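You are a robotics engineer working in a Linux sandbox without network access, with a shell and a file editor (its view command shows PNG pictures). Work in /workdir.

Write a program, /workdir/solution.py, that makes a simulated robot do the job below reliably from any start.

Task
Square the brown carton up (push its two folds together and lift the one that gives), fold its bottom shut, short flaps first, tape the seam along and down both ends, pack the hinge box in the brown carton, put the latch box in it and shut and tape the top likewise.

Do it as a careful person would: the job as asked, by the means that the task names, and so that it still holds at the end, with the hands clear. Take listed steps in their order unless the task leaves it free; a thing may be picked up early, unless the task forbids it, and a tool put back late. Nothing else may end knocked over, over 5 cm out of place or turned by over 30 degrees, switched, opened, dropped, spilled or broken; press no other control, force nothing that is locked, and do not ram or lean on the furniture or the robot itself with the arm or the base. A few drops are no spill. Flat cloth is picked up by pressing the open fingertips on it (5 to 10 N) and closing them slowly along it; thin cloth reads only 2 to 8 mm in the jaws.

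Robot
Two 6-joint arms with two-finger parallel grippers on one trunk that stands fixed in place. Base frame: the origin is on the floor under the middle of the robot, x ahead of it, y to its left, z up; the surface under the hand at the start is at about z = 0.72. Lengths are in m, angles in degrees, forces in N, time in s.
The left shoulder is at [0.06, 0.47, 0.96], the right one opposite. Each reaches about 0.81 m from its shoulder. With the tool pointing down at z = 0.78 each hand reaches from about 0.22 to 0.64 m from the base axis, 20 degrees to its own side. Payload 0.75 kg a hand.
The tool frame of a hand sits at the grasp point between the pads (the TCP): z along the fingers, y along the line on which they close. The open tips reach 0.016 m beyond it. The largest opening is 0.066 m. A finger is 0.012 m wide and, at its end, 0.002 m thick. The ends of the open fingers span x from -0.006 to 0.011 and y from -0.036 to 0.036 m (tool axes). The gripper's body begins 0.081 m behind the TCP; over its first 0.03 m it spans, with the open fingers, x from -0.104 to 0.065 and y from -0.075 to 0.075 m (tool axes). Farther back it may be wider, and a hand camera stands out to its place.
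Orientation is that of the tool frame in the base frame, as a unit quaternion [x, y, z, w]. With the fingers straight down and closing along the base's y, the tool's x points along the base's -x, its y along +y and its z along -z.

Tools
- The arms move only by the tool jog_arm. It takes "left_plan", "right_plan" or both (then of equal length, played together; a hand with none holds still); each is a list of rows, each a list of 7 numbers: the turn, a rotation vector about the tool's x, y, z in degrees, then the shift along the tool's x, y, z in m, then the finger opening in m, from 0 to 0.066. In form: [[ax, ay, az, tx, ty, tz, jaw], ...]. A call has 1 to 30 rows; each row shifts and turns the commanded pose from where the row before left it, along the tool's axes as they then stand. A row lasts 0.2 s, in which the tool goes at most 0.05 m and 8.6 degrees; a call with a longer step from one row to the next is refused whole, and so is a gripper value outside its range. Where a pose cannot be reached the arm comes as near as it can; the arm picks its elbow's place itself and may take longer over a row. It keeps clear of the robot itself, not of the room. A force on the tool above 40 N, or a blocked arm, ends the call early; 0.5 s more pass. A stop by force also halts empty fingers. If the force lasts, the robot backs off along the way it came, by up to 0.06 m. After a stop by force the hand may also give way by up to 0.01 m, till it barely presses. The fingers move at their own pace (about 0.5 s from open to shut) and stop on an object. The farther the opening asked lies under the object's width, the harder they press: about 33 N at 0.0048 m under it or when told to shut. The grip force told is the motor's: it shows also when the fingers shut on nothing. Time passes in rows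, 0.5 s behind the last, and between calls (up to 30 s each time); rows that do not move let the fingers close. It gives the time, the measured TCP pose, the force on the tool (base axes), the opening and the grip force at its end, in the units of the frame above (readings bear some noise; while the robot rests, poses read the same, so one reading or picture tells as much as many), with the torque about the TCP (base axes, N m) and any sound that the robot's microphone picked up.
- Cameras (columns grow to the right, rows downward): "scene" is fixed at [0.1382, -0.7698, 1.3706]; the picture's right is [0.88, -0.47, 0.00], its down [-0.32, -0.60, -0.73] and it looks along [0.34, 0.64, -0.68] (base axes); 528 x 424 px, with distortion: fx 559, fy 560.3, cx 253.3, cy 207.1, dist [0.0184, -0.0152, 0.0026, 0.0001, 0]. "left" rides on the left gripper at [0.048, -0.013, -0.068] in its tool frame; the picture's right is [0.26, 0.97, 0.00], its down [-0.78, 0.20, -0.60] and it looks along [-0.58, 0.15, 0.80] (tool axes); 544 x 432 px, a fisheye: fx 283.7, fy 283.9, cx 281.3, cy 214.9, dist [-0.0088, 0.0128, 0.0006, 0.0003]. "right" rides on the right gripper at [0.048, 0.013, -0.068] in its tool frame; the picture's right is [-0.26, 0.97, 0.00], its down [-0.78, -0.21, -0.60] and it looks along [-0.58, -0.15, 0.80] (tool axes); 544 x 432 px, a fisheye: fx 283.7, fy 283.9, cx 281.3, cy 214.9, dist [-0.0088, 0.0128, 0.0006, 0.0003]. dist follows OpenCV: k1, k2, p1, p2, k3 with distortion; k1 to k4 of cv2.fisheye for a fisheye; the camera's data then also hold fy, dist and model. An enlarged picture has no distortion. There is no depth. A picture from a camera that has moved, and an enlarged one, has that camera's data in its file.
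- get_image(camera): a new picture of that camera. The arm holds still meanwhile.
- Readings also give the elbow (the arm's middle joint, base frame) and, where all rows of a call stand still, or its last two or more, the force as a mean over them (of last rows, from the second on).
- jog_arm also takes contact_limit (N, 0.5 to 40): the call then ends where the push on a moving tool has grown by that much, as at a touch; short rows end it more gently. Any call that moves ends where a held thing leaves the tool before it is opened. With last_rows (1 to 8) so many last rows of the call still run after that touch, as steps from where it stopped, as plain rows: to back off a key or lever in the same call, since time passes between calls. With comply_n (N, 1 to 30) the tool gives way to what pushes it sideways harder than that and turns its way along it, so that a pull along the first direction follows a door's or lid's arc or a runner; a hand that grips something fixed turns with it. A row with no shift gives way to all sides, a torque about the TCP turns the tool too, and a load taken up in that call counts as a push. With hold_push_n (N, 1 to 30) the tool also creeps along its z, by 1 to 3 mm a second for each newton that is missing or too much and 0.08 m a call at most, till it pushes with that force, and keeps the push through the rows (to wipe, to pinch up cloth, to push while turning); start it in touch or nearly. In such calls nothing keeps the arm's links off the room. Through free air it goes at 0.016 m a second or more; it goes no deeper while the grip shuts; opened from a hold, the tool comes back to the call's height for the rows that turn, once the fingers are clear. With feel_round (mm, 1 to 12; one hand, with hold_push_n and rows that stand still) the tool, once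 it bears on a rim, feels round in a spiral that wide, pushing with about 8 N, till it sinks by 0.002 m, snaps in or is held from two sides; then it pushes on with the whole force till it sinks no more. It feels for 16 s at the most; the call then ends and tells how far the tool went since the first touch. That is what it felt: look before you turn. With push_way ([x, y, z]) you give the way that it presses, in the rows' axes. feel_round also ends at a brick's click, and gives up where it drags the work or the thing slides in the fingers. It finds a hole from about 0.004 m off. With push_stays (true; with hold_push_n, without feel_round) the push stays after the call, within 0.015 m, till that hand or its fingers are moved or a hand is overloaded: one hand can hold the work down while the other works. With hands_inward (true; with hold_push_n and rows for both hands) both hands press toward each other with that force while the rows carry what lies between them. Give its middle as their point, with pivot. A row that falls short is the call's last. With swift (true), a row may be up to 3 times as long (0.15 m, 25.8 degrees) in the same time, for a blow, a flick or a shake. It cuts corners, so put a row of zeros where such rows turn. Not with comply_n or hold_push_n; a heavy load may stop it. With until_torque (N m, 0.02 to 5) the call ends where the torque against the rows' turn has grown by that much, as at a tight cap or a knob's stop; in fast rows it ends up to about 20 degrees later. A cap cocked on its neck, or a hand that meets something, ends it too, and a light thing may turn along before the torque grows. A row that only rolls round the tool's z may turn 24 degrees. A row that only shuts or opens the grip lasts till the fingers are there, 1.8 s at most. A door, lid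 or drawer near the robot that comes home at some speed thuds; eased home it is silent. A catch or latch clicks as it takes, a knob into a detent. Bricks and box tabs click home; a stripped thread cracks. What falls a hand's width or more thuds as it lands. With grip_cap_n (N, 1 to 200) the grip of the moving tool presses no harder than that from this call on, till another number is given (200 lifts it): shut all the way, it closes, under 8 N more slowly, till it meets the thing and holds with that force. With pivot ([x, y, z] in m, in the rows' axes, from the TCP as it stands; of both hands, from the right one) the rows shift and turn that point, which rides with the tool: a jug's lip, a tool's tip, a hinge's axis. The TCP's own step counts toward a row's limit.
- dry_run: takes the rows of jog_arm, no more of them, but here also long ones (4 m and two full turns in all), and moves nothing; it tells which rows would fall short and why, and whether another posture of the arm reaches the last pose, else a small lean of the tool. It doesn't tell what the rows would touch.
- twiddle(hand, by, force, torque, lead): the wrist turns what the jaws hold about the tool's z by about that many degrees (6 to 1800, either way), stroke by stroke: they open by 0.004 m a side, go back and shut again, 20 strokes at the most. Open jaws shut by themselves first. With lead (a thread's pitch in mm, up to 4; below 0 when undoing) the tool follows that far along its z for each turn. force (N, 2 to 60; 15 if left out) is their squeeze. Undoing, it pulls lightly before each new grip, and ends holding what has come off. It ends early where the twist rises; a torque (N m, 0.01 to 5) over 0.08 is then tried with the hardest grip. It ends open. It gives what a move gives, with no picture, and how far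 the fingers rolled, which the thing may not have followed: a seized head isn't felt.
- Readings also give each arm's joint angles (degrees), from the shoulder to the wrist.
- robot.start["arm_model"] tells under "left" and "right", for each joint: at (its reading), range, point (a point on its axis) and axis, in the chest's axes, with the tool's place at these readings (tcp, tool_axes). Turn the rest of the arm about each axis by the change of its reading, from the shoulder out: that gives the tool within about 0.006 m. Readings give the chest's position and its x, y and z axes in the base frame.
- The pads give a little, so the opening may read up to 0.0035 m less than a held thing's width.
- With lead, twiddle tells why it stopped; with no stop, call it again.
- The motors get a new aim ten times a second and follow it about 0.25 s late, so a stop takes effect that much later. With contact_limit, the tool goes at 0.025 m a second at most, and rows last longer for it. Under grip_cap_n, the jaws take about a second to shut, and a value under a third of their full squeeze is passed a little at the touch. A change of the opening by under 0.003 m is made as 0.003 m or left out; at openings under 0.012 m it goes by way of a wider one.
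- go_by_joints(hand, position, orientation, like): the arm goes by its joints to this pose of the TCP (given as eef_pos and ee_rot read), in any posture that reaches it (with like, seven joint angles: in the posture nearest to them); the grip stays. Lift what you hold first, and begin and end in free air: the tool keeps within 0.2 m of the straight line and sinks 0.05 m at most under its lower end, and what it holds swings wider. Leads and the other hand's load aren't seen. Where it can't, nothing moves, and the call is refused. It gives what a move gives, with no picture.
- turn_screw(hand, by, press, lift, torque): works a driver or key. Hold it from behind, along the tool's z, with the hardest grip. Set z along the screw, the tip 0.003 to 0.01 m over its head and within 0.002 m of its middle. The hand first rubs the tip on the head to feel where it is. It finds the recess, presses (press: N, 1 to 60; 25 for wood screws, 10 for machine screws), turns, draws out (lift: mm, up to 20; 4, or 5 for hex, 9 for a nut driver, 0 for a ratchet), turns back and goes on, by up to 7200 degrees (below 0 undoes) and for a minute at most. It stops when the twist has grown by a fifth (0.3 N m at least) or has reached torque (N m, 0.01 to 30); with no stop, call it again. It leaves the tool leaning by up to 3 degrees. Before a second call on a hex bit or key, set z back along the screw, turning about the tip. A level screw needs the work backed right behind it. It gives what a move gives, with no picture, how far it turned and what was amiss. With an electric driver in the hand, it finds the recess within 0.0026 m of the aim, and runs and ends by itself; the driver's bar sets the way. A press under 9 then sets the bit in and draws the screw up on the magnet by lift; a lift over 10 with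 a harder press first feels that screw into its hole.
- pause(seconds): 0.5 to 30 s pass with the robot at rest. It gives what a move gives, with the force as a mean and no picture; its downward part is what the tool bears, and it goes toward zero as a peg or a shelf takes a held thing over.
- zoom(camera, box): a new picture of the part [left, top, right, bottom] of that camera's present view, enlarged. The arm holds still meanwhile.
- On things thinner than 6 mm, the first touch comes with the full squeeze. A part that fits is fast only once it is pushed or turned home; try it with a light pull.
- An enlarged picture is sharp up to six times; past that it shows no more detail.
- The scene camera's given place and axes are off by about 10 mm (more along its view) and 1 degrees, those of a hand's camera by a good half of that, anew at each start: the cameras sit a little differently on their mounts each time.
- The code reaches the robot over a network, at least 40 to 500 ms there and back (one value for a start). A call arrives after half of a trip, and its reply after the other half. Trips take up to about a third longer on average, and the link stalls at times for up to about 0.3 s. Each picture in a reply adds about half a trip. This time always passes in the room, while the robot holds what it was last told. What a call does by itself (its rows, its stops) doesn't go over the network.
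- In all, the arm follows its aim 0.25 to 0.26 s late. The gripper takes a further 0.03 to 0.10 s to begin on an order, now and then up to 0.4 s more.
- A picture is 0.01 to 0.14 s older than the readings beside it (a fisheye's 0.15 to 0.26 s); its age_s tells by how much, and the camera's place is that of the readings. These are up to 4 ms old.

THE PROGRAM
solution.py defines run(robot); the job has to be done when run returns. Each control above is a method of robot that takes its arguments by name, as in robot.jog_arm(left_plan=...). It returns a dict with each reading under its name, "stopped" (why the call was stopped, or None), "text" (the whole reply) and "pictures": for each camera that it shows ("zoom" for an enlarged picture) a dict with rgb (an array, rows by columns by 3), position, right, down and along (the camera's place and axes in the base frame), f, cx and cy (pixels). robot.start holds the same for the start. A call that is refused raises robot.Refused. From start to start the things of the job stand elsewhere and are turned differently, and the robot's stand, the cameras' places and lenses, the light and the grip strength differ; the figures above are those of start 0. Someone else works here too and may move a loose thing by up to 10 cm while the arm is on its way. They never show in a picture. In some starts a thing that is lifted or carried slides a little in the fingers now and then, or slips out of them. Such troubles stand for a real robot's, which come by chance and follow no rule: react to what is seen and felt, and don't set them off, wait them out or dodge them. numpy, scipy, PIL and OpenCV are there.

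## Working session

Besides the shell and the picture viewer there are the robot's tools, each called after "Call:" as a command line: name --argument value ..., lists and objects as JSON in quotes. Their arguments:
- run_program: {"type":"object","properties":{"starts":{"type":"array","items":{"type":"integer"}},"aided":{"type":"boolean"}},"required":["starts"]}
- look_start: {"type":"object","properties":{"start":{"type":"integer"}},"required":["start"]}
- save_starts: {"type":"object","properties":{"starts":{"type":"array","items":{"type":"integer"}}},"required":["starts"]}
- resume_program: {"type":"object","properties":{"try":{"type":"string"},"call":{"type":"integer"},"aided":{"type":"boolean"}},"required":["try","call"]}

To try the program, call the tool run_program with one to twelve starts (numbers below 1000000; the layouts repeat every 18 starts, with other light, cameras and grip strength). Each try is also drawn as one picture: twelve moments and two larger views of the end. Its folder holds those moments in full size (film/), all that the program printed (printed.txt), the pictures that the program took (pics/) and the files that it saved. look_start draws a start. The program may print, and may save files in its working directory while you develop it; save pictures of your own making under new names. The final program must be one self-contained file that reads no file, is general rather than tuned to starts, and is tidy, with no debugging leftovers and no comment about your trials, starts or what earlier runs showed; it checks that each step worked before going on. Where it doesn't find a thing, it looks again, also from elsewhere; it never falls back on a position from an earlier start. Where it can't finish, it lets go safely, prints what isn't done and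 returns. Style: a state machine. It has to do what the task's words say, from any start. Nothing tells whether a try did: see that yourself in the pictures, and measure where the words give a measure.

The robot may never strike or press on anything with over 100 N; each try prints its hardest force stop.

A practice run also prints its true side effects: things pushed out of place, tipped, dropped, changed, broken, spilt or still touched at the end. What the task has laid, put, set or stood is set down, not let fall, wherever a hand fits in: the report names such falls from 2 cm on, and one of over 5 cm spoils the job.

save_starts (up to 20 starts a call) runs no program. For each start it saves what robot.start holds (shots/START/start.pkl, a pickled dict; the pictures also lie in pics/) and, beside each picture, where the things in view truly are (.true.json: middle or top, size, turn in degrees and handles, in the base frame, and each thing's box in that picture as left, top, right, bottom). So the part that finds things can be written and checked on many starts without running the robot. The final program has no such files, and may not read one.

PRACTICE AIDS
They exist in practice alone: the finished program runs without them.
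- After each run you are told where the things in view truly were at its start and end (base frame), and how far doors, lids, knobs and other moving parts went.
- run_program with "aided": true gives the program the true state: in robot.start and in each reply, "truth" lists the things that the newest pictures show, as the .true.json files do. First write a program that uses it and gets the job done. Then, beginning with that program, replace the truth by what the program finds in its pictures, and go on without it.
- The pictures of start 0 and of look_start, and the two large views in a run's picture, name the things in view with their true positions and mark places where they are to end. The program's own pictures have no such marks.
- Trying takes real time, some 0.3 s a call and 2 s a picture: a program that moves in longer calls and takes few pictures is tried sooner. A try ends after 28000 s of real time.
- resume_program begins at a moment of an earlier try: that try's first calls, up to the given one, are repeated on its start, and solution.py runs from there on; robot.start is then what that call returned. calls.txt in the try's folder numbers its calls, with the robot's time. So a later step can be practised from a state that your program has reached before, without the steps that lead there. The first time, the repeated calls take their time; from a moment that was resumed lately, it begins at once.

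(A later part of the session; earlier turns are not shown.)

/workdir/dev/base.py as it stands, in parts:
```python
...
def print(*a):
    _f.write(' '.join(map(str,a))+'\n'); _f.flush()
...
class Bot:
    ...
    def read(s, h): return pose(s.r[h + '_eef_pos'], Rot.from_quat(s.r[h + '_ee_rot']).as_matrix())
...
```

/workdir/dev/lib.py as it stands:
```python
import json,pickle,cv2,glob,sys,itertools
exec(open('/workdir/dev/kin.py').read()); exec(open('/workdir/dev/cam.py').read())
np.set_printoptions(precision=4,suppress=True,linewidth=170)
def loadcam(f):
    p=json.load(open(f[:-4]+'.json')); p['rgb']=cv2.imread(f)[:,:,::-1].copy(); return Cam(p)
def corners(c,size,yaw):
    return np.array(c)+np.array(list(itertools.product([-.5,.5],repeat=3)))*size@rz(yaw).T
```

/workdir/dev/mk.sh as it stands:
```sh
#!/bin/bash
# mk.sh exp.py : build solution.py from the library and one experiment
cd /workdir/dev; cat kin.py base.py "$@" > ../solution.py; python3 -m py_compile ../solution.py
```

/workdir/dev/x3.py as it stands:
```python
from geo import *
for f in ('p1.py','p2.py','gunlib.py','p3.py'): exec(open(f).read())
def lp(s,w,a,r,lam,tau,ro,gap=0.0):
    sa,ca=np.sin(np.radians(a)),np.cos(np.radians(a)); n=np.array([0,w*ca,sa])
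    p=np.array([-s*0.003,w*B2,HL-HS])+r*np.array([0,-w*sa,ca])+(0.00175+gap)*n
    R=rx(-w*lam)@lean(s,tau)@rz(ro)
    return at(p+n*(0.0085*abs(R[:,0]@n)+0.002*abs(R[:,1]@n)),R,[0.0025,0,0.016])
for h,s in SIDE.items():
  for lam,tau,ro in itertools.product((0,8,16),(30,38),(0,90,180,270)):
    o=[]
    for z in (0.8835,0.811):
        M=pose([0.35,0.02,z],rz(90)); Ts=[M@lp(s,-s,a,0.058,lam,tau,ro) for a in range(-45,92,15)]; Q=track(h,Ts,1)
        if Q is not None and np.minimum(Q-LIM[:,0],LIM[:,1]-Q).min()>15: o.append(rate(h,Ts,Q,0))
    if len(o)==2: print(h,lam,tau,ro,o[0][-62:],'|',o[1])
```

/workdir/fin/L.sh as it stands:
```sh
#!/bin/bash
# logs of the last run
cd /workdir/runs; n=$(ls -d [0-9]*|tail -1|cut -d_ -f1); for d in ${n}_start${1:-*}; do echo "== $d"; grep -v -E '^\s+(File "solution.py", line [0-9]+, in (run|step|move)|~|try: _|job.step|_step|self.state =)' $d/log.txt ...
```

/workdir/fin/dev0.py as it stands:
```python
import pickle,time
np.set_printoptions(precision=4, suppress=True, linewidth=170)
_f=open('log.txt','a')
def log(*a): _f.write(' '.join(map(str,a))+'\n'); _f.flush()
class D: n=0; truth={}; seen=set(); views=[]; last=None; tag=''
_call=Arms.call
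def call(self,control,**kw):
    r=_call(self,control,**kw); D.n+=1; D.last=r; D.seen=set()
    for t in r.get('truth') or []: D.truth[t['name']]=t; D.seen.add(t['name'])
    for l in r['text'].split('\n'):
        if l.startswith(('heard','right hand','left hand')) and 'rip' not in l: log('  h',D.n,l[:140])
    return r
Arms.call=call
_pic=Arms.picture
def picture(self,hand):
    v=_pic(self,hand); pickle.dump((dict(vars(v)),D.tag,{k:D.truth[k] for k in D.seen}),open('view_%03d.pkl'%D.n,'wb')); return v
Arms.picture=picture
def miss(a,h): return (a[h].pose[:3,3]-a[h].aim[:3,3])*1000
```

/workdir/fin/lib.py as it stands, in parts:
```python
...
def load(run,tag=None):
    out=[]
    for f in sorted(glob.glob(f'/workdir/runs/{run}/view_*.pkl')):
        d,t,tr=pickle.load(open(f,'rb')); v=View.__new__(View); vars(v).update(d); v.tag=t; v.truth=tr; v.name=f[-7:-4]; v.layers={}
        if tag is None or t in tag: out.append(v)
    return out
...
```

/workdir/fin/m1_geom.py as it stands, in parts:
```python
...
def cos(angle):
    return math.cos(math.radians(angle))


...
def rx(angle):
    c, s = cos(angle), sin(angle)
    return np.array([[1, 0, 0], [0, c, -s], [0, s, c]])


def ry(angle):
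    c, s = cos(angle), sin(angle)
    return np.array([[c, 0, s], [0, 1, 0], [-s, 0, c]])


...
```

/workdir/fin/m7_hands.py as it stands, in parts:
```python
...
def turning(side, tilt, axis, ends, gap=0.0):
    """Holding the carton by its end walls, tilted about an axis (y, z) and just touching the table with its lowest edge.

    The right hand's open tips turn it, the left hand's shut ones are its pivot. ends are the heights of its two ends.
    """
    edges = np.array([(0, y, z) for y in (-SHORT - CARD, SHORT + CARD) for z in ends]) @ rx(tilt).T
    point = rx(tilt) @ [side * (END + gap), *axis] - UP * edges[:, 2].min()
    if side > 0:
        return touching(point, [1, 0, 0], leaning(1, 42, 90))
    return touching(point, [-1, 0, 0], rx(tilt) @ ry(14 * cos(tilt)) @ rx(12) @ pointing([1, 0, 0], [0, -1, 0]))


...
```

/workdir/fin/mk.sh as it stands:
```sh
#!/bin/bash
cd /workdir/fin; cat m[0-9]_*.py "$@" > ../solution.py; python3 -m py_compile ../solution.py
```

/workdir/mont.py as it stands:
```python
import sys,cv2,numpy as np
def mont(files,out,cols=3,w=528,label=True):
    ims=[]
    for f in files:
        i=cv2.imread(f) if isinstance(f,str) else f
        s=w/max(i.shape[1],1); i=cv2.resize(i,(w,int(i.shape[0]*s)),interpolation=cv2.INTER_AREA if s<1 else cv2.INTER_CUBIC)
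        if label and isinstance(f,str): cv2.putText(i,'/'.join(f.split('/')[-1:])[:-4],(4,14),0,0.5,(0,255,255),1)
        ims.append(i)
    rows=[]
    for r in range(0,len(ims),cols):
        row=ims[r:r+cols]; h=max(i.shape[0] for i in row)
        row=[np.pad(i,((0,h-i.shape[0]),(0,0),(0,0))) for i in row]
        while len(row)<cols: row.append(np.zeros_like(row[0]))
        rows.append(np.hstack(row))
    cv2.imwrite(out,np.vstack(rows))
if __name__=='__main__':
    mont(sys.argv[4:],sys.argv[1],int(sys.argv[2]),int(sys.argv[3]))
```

Call:
resume_program --try "063_start0" --call 231 --aided true

```text
start 0: the program ran to its end; ended at 570 s after 36 calls; force stops 0; side effects: pk carton right is still touched; pk carton left is still touched; pk carton right top is still touched; picture: runs/064_start0/film.png
truly, at the start (base frame, m): brown carton middle [0.32, -0.135, 0.722], turned -90.0 degrees; hinge box middle [0.394, 0.201, 0.734], turned -170.0 degrees; brown carton inside top [0.28, -0.135, 0.798], turned -90.0 degrees; latch box middle [0.444, 0.1, 0.737], turned 175.0 degrees; brown carton left wall middle [0.32, -0.1, 0.728], turned to 2.0 degrees (shut 90.0, open 0.0); brown carton left top flap middle [0.4, -0.1, 0.728], turned to 0.0 degrees (shut 90.0, open 0.0); brown carton left bottom flap middle [0.24, -0.1, 0.728], turned to 0.0 degrees (shut 90.0, open 0.0); brown carton front top flap middle [0.404, -0.135, 0.722], turned to 0.0 degrees (shut 90.0, open 0.0); brown carton front bottom flap middle [0.236, -0.135, 0.722], turned to 0.0 degrees (shut 90.0, open 0.0); brown carton back wall middle [0.32, -0.285, 0.731], turned to 178.0 degrees (shut 90.0, open 0.0); brown carton back top flap middle [0.404,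 -0.285, 0.731], turned to 0.0 degrees (shut 90.0, open 0.0); brown carton back bottom flap middle [0.236, -0.285, 0.731], turned to 0.0 degrees (shut 90.0, open 0.0); brown carton right wall middle [0.32, -0.32, 0.724], turned to 2.0 degrees (shut 90.0, open 0.0); brown carton right top flap middle [0.4, -0.32, 0.724], turned to -0.0 degrees (shut 90.0, open 0.0); brown carton right bottom flap middle [0.24, -0.32, 0.724], turned to -0.0 degrees (shut 90.0, open 0.0); leaflet middle [0.699, -0.21, 0.853], turned -90.0 degrees
truly, at the end (base frame, m): brown carton middle [0.367, 0.026, 0.74], turned -94.0 degrees; hinge box middle [0.304, 0.329, 0.734], turned 180.0 degrees; latch box middle [0.543, 0.297, 0.737], turned 180.0 degrees; brown carton left wall middle [0.345, 0.14, 0.81], turned to 89.9 degrees (shut 90.0, open 0.0); brown carton right wall middle [0.328, -0.083, 0.81], turned to 89.8 degrees (shut 90.0, open 0.0); brown carton right top flap middle [0.402, -0.088, 0.842], turned to 1.4 degrees (shut 90.0, open 0.0); brown carton left top flap middle [0.418, 0.135, 0.842], turned to 0.0 degrees (shut 90.0, open 0.0); brown carton left bottom flap middle [0.304, 0.105, 0.794], turned to 89.9 degrees (shut 90.0, open 0.0); brown carton right bottom flap middle [0.293, -0.042, 0.794], turned to 89.9 degrees (shut 90.0, open 0.0); brown carton back bottom flap middle [0.28, 0.032, 0.828], turned to 90.1 degrees (shut 90.0, open 0.0); brown carton front bottom flap middle [0.31, 0.03, 0.757], turned to 90.2 degrees (shut 90.0, open 0.0); brown carton back wall middle [0.306, 0.03, 0.881], turned to 90.2 degrees (shut 90.0, open 0.0); brown carton front top flap middle [0.443, 0.021, 0.774], turned to 1.2 degrees (shut 90.0, open 0.0); brown carton back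 top flap middle [0.383, 0.025, 0.913], turned to 0.8 degrees (shut 90.0, open 0.0); leaflet middle [0.699, -0.21, 0.853], turned -90.0 degrees; folding rule middle [0.73, 0.26, 0.737], turned -92.0 degrees
truly, parts that move: brown carton left wall turns from 90 (shut) to 0 (open) degrees: 2 at the start, 2 to 90.2 on the way, 89.9 at the end; brown carton left top flap turns from 90 (shut) to 0 (open) degrees: 0 at the start, 0 to 0 on the way, 0 at the end; brown carton left bottom flap turns from 90 (shut) to 0 (open) degrees: 0 at the start, 0 to 97.4 on the way, 89.9 at the end; brown carton front top flap turns from 90 (shut) to 0 (open) degrees: 0 at the start, -2.9 to 3.8 on the way, 1.2 at the end; brown carton front bottom flap turns from 90 (shut) to 0 (open) degrees: 0 at the start, -20.8 to 90.8 on the way, 90.2 at the end; brown carton back wall turns from 90 (shut) to 0 (open) degrees: 178 at the start, 89.8 to 178 on the way, 90.2 at the end; brown carton back top flap turns from 90 (shut) to 0 (open) degrees: 0 at the start, -1.6 to 3.7 on the way, 0.8 at the end; brown carton back bottom flap turns from 90 (shut) to 0 (open) degrees: 0 at the start, -27.2 to 90.8 on the way, 90.1 at the end
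 if 0 < stage < 1 else 0.012) for stage in stages], {'left': SHUT, 'right': OPEN}, 12)
    ~~~~~^^^^^^^^^^^^^^^^^^^^^^^^^^^^^^^^^^^^^^^^^^^^^^^^^^^^^^^^^^^^^^^^^^^^^^^^^^^^^^^^^^^^^^^^^^^^^^^^^^^^^^^^^^^^^^^^^
  File "solution.py", line 1639, in clamp
    raise RuntimeError('end')
RuntimeError: end
```

```bash
cd /workdir/fin; ./L.sh | head -16; cd ../runs/064_start0; python3 ../../mont.py /tmp/a.png 4 400 v{0,1,2,3,4,5,7,9}.png
```

```text
== 064_start0
[231] TURN_OVER/bottom t=
243   true x 0.3452 y 0.0299 h 89.5 z 0.121 sh 89.8 S 90 90 L 90 90 -0.0002 [ 0.  0. -1.]
0 tilt 0 [0.345 0.031 0.854] [ 2. -0. -1.] [-2.  1.  2.] [0.3, 8.9, -9.6] [5.3, -6.3, -10.2] 0.066
20 tilt 6 [0.348 0.031 0.874] [ 2.  0. -1.] [-1.  1.  1.] [0.0, 7.3, -8.4] [6.1, -5.3, -8.5] 0.066
40 tilt 25 [0.349 0.031 0.878] [ 1. -0. -1.] [-1.  1.  1.] [-3.1, 9.6, -4.2] [-1.1, -8.8, 4.8] 0.066
60 tilt 45 [0.352 0.032 0.867] [3. 0. 1.] [1. 2. 3.] [-4.7, 12.4, 1.9] [-6.4, -10.3, 6.6] 0.066
80 tilt 65 [0.352 0.032 0.839] [3. 1. 2.] [1. 2. 5.] [0.7, 8.6, 5.3] [-6.6, -9.7, 8.0] 0.066
100 tilt 85 [0.352 0.032 0.825] [ 3.  0. -1.] [1. 2. 4.] [6.5, 4.4, -9.4] [-2.9, -7.5, -6.8] 0.066
120 tilt 105 [0.351 0.031 0.832] [ 2. -0. -1.] [1. 2. 4.] [10.1, 1.8, -9.8] [-2.8, -8.0, -6.6] 0.066
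140 tilt 115 [0.346 0.031 0.829] [ 2. -1. -0.] [1. 1. 3.] [11.1, 2.6, -5.4] [7.2, -4.9, -8.8] 0.066
160 tilt 116 [0.338 0.033 0.814] [ 3. -0.  2.] [-0.  1.  3.] [1.1, 10.9, 3.5] [6.2, -7.7, -8.9] 0.066
180 tilt 113 [0.336 0.031 0.81 ] [ 5. -1.  6.] [ 7.  0. 12.] [2.4, 10.3, 7.3] [2.7, -9.7, 9.4] 0.066
Traceback (most recent call last):
  File "solution.py", line 1486, in turn_over
    turn_over(self.arms, start, FOLD_PLACE, (0, -180), (0, -0.0145), (-ON_FLAPS, ON_BOTTOM + CARD / 2))
```

```bash
cd /workdir/runs; for f in $(grep -l "\] -180 " 0[3-5]*_start0/log.txt); do echo $f; grep -A1 -E "\] (squeezed|-50|-90|-130|-172|-180) " $f | tail -14 | sed -E 's/wall.*FL/FL/' | grep -v '^--' | paste - - | cut -c1-200; done
```

```text
051_start0/log.txt
[-1.5 -0.9  1.8] [ 1.9  0.7 -0. ]	[161] squeezed c[0.308 0.031 0.842] head 88.6 up[-0. -0. -1.] FL [-8. 16.  4.] FR [ -7. -16.   5.] 
[ 0.8 -2.1 -0.7] [-0.5 -1.5 -1.5]	[162] -50 c[0.297 0.031 0.873] head 87.9 up[-0.02  0.76 -0.65] FL [-5. 16.  4.] FR [ -6. -16.   7.] 
[ 0.2 -1.4  1.7] [-1.5 -2.2 -0.6] -49.6	[163] -90 c[0.291 0.032 0.815] head 88.6 up[-0.01  1.   -0.  ] FL [ 3. 12.  4.] FR [ -5. -14.   7.] 
[ 0.7 -3.   2.6] [-0.6 -2.5  0.9] -89.8	[165] -130 c[0.291 0.03  0.821] head 91.0 up[-0.04  0.77  0.64] FL [ 1.  9. -6.] FR [  1.  -9. -10.] 
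[ 1.  1. -2.] [-0.3 -3.9  0.5] -129.8	[166] -172 c[0.305 0.029 0.786] head 88.8 up[-0.05  0.14  0.99] FL [-2. 12.  5.] FR [  3. -11.   3.] 
[ 0.1 -0.7 -0.3] [-1.  -3.3  1.5] -172.0	[167] -180 c[0.308 0.03  0.767] head 88.7 up[-0. -0.  1.] FL [-7. 17.  6.] FR [ -5. -17.  11.] 
[ 0.3 -1.   1.2] [-0.4 -3.5  3.1] 180.0	
052_start0/log.txt
[198] squeezed c[0.264 0.02  0.841] head 90.8 up[-0. -0. -1.] FL [-6. 18.  1.] FR [ -4. -15.  10.] 	[ 0.9 -0.7 -0.2] [ 0.2 -1.4  0.2]
[199] -50 c[0.255 0.02  0.872] head 89.4 up[-0.03  0.77 -0.64] FL [-3. 16.  4.] FR [ -3. -15.   8.] 	[ 1.  -1.9  1.9] [-0.2 -1.8  0.3] -50.0
[200] -90 c[0.261 0.02  0.855] head 89.9 up[ 0.02  0.73 -0.69] FL [ 1. 13.  7.] FR [ -7. -20.  18.] 	[ 2.2 -1.9  2.3] [ 0.8 -3.6 10. ] -46.6
[202] -130 c[0.239 0.02  0.852] head 92.1 up[-0.04  0.99 -0.11] FL [ 5. 10. -9.] FR [  5.  -8. -11.] 	[ 1.6 -1.3 -0.3] [ 1.2 -3.4  0.1] -83.6
[203] -172 c[0.24  0.02  0.811] head 89.1 up[-0.01  0.88  0.47] FL [ 0. 10.  6.] FR [  4. -11.   6.] 	[ 0.1 -1.2  3.2] [-0.  -6.4  2.8] -118.0
[204] -180 c[0.246 0.022 0.808] head 88.7 up[0.   0.96 0.27] FL [-5. 18.  8.] FR [ -1. -18.  14.] 	[ 2.5 -1.   1.6] [ 2.3 -8.7  8.4] -105.9
054_start0/log.txt
[-0.5  0.5  0.9] [-0.6  0.9 -0.9]	[179] squeezed c[0.355 0.018 0.842] head 89.1 up[-0. -0. -1.] FL [-6. 17.  4.] FR [ -8. -16.   8.] 
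[ 0.  -1.5  0.3] [-1.2 -3.  -0.8]	[180] -50 c[0.343 0.018 0.873] head 88.3 up[-0.02  0.76 -0.65] FL [-2. 14.  4.] FR [ -7. -16.   6.] 
[ 0.3 -3.   2.6] [-1.1 -2.4 -0.3] -49.3	[181] -90 c[0.337 0.018 0.816] head 89.3 up[-0.  1. -0.] FL [ 1. 11.  6.] FR [ -5. -14.   7.] 
[ 0.4 -1.7  3.6] [-1.  -3.3  0.4] -89.8	[183] -130 c[0.336 0.017 0.82 ] head 91.4 up[-0.05  0.77  0.63] FL [ 0.  8. -8.] FR [ -2. -10.  -9.] 
[ 0.2  1.4 -3.2] [-1.1 -2.8 -0.6] -129.4	[184] -172 c[0.351 0.016 0.788] head 89.3 up[-0.04  0.14  0.99] FL [ 0. 10.  5.] FR [  3. -11.   3.] 
[-0.6  0.2  1.4] [-1.7 -3.9  0.3] -171.9	[185] -180 c[0.352 0.018 0.767] head 89.2 up[ 0. -0.  1.] FL [-7. 16.  6.] FR [ -6. -15.   8.] 
[0.  1.2 0.8] [-0.4 -2.6  1.6] 180.0	
```

View /tmp/a.png

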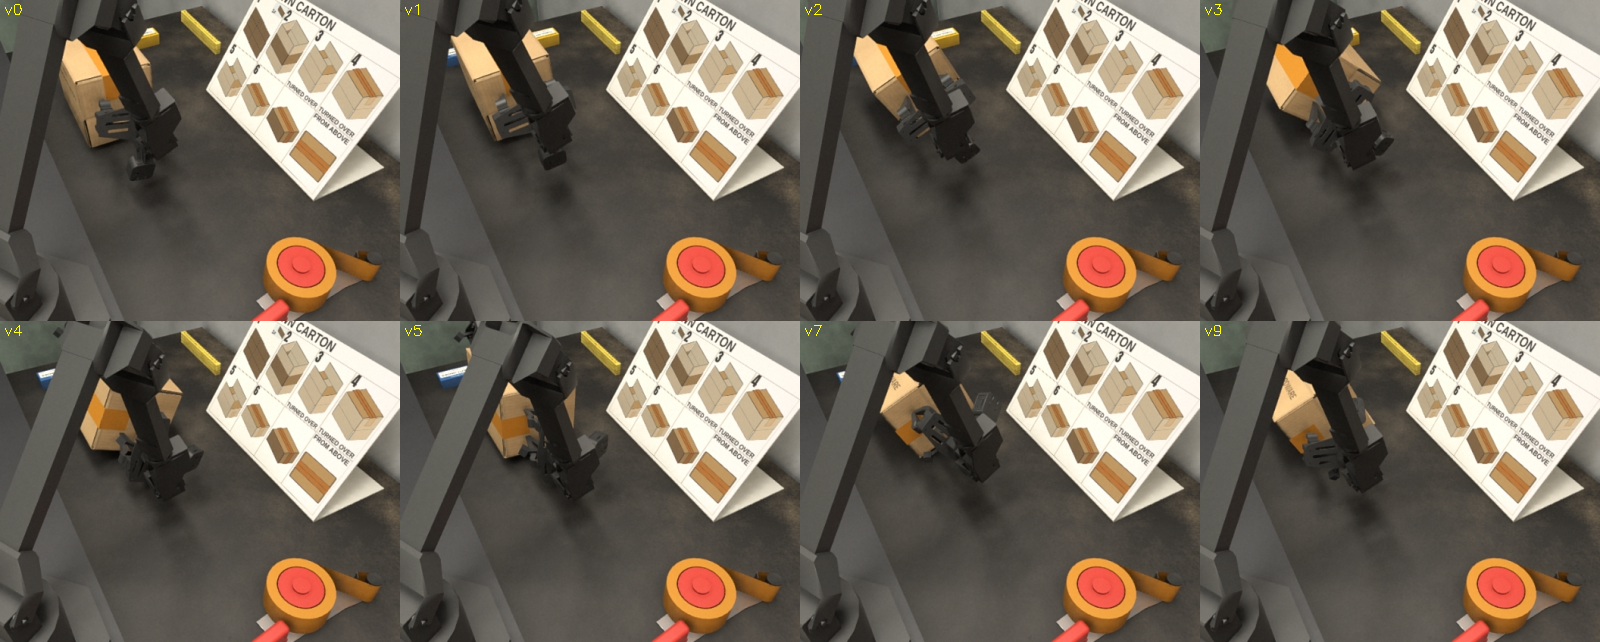

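```bash
cd /workdir/fin; python3 - <<'E'
s=open('m7_hands.py').read()
s=s.replace("rx(tilt) @ ry(14 * cos(tilt)) @ rx(12) @ pointing","rx(tilt + 12) @ ry(14 * cos(tilt + 12)) @ pointing")
open('m7_hands.py','w').write(s)
E
./mk.sh dev0.py dev1.py x3.py
```

```text
(no output)
```

Call:
resume_program --try "063_start0" --call 231 --aided true

```text
start 0: the program ran to its end; ended at 570 s after 36 calls; force stops 0; side effects: pk carton right is still touched; pk carton left is still touched; pk carton does not stay where it was left; picture: runs/065_start0/film.png
truly, at the start (base frame, m): brown carton middle [0.32, -0.135, 0.722], turned -90.0 degrees; hinge box middle [0.394, 0.201, 0.734], turned -170.0 degrees; brown carton inside top [0.28, -0.135, 0.798], turned -90.0 degrees; latch box middle [0.444, 0.1, 0.737], turned 175.0 degrees; brown carton left wall middle [0.32, -0.1, 0.728], turned to 2.0 degrees (shut 90.0, open 0.0); brown carton left top flap middle [0.4, -0.1, 0.728], turned to 0.0 degrees (shut 90.0, open 0.0); brown carton left bottom flap middle [0.24, -0.1, 0.728], turned to 0.0 degrees (shut 90.0, open 0.0); brown carton front top flap middle [0.404, -0.135, 0.722], turned to 0.0 degrees (shut 90.0, open 0.0); brown carton front bottom flap middle [0.236, -0.135, 0.722], turned to 0.0 degrees (shut 90.0, open 0.0); brown carton back wall middle [0.32, -0.285, 0.731], turned to 178.0 degrees (shut 90.0, open 0.0); brown carton back top flap middle [0.404, -0.285, 0.731], turned to 0.0 degrees (shut 90.0, open 0.0); brown carton back bottom flap middle [0.236, -0.285, 0.731], turned to 0.0 degrees (shut 90.0, open 0.0); brown carton right wall middle [0.32, -0.32, 0.724], turned to 2.0 degrees (shut 90.0, open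 0.0); brown carton right top flap middle [0.4, -0.32, 0.724], turned to -0.0 degrees (shut 90.0, open 0.0); brown carton right bottom flap middle [0.24, -0.32, 0.724], turned to -0.0 degrees (shut 90.0, open 0.0); leaflet middle [0.699, -0.21, 0.853], turned -90.0 degrees
truly, at the end (base frame, m): brown carton middle [0.424, 0.027, 0.784], turned -91.0 degrees; hinge box middle [0.304, 0.329, 0.734], turned 180.0 degrees; latch box middle [0.543, 0.297, 0.737], turned 180.0 degrees; brown carton left wall middle [0.349, 0.14, 0.79], turned to 89.9 degrees (shut 90.0, open 0.0); brown carton right wall middle [0.345, -0.084, 0.784], turned to 89.9 degrees (shut 90.0, open 0.0); brown carton left top flap middle [0.352, 0.137, 0.87], turned to 0.0 degrees (shut 90.0, open 0.0); brown carton right top flap middle [0.348, -0.086, 0.864], turned to -0.0 degrees (shut 90.0, open 0.0); brown carton left bottom flap middle [0.347, 0.103, 0.747], turned to 89.9 degrees (shut 90.0, open 0.0); brown carton right bottom flap middle [0.344, -0.045, 0.743], turned to 89.9 degrees (shut 90.0, open 0.0); brown carton front bottom flap middle [0.384, 0.029, 0.74], turned to 90.2 degrees (shut 90.0, open 0.0); brown carton back bottom flap middle [0.307, 0.03, 0.743], turned to 90.1 degrees (shut 90.0, open 0.0); brown carton back wall middle [0.27, 0.029, 0.79], turned to 90.2 degrees (shut 90.0, open 0.0); brown carton front top flap middle [0.426, 0.024, 0.868], turned to 1.0 degrees (shut 90.0, open 0.0); brown carton back top flap middle [0.274, 0.027, 0.874], turned to 0.5 degrees (shut 90.0, open 0.0); leaflet middle [0.699, -0.21, 0.853], turned -90.0 degrees; folding rule middle [0.73, 0.26, 0.737], turned -92.0 degrees
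truly, parts that move: brown carton left wall turns from 90 (shut) to 0 (open) degrees: 2 at the start, 2 to 89.9 on the way, 89.9 at the end; brown carton left top flap turns from 90 (shut) to 0 (open) degrees: 0 at the start, 0 to 0 on the way, 0 at the end; brown carton left bottom flap turns from 90 (shut) to 0 (open) degrees: 0 at the start, 0 to 90 on the way, 89.9 at the end; brown carton front top flap turns from 90 (shut) to 0 (open) degrees: 0 at the start, 0 to 1 on the way, 1 at the end; brown carton front bottom flap turns from 90 (shut) to 0 (open) degrees: 0 at the start, 0 to 90.3 on the way, 90.2 at the end; brown carton back wall turns from 90 (shut) to 0 (open) degrees: 178 at the start, 90.2 to 178 on the way, 90.2 at the end; brown carton back top flap turns from 90 (shut) to 0 (open) degrees: 0 at the start, 0 to 0.5 on the way, 0.5 at the end; brown carton back bottom flap turns from 90 (shut) to 0 (open) degrees: 0 at the start, 0 to 90.3 on the way, 90.1 at the end
 if 0 < stage < 1 else 0.012) for stage in stages], {'left': SHUT, 'right': OPEN}, 12)
    ~~~~~^^^^^^^^^^^^^^^^^^^^^^^^^^^^^^^^^^^^^^^^^^^^^^^^^^^^^^^^^^^^^^^^^^^^^^^^^^^^^^^^^^^^^^^^^^^^^^^^^^^^^^^^^^^^^^^^^
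  File "solution.py", line 1639, in clamp
    raise RuntimeError('end')
RuntimeError: end
```

```bash
cd /workdir/fin; ./L.sh | head -13; export OMP_NUM_THREADS=1; cat > t6.py <<'E'
from lib import *
vs=load('063_start0'); ims=[]
for v in vs:
    if v.name in sys.argv[2:]: im=v.rgb[:,:,::-1].copy(); cv2.putText(im,v.name+' '+v.hand+' '+v.tag,(60,20),0,0.6,(0,255,255),1); ims.append(im)
print([(v.name,v.hand[0],v.tag[:6]) for v in vs]); mont(ims,'/tmp/a.png',int(sys.argv[1]),1600//int(sys.argv[1]))
E
python3 t6.py 3 189 196 198 199 316 321 331 230 231
```

```text
== 065_start0
[231] TURN_OVER/bottom t=
243   true x 0.3452 y 0.0294 h 89.5 z 0.121 sh 89.8 S 90 90 L 90 90 -0.0002 [ 0. -0. -1.]
0 tilt 0 [0.346 0.03  0.853] [ 1. -1. -1.] [1. 1. 2.] [-0.2, 8.3, -8.6] [6.7, -4.3, -9.4] 0.066
20 tilt 20 [0.346 0.03  0.876] [ 0. -1. -1.] [1. 1. 2.] [-0.3, 6.5, -9.4] [7.5, -4.9, -9.6] 0.066
40 tilt 40 [0.347 0.031 0.88 ] [ 0. -0. -0.] [-0.  1.  2.] [-4.3, 7.7, -4.6] [2.8, -6.6, 4.8] 0.066
60 tilt 60 [0.349 0.031 0.865] [ 1. -0.  1.] [1. 1. 3.] [-6.6, 12.2, 2.9] [-5.3, -11.2, 6.6] 0.066
80 tilt 80 [0.35  0.032 0.837] [ 2. -0.  1.] [2. 2. 3.] [0.0, 8.0, 3.7] [-5.0, -8.6, 7.3] 0.066
100 tilt 100 [0.349 0.032 0.826] [ 2.  0. -0.] [1. 2. 3.] [6.7, 4.2, -8.9] [-2.0, -7.0, -5.2] 0.066
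120 tilt 120 [0.349 0.032 0.833] [2. 0. 0.] [1. 2. 3.] [10.6, 1.1, -8.0] [-2.5, -6.7, -6.6] 0.066
140 tilt 141 [0.349 0.032 0.829] [ 2. -0.  2.] [1. 1. 2.] [9.6, 4.4, -5.1] [-3.7, -8.6, -6.3] 0.066
160 tilt 158 [0.347 0.032 0.814] [ 3. -1.  2.] [1. 1. 2.] [2.4, 8.1, 3.9] [7.5, -6.0, -9.9] 0.066
180 tilt 178 [0.347 0.03  0.787] [ 3. -2.  4.] [2. 0. 3.] [2.8, 8.3, 5.9] [2.5, -7.6, 2.5] 0.066
[('171', 'l', 'FOLD_L'), ('172', 'r', 'FOLD_L'), ('183', 'l', 'TAPE/b'), ('184', 'r', 'TAPE/b'), ('187', 'r', 'TAPE/b'), ('189', 'r', 'TAPE/b'), ('196', 'r', 'TAPE/b'), ('198', 'l', 'TAPE/b'), ('199', 'r', 'TAPE/b'), ('230', 'l', 'TAPE/b'), ('231', 'r', 'TAPE/b'), ('242', 'l', 'TURN_O'), ('243', 'r', 'TURN_O'), ('255', 'l', 'TURN_O'), ('256', 'r', 'TURN_O'), ('267', 'l', 'TURN_O'), ('268', 'r', 'TURN_O'), ('280', 'l', 'TURN_O'), ('281', 'r', 'TURN_O'), ('292', 'l', 'SPREAD'), ('293', 'r', 'SPREAD'), ('301', 'l', 'SPREAD'), ('302', 'r', 'SPREAD'), ('306', 'l', 'PACK/t'), ('308', 'l', 'PACK/t'), ('316', 'l', 'PACK/t'), ('322', 'l', 'PACK/t'), ('324', 'l', 'PACK/t'), ('325', 'r', 'PACK/t'), ('329', 'l', 'PACK/t'), ('331', 'l', 'PACK/t')]
```

```bash
cd /workdir/fin; ls; wc -l m*.py dev*.py lib.py; cat cfg.py; cat mk.sh L.sh
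```

```text
L.sh
cfg.py
dev0.py
dev1.py
geo.py
lib.py
m1_geom.py
m2_arms.py
m3_view.py
m4_shape.py
m5_fit.py
m6_views.py
m7_hands.py
m8_skills.py
m9_job.py
mk.sh
sim.py
t1.py
t2.py
t3.py
t4.py
t5.py
t6.py
views.py
x1.py
x2.py
x3.py
  180 m1_geom.py
  174 m2_arms.py
   62 m3_view.py
  141 m4_shape.py
  247 m5_fit.py
   42 m6_views.py
  102 m7_hands.py
  297 m8_skills.py
  261 m9_job.py
   18 dev0.py
   99 dev1.py
   33 lib.py
 1656 total
CFG.update(override=True,resume=('063_start0',231))
#!/bin/bash
cd /workdir/fin; cat m[0-9]_*.py "$@" > ../solution.py; python3 -m py_compile ../solution.py
#!/bin/bash
# logs of the last run
cd /workdir/runs; n=$(ls -d [0-9]*|tail -1|cut -d_ -f1); for d in ${n}_start${1:-*}; do echo "== $d"; grep -v -E '^\s+(File "solution.py", line [0-9]+, in (run|step|move)|~|try: _|job.step|_step|self.state =)' $d/log.txt | grep -v -E '^\s+[~^]+$' | cut -c1-${2:-170}; done
```

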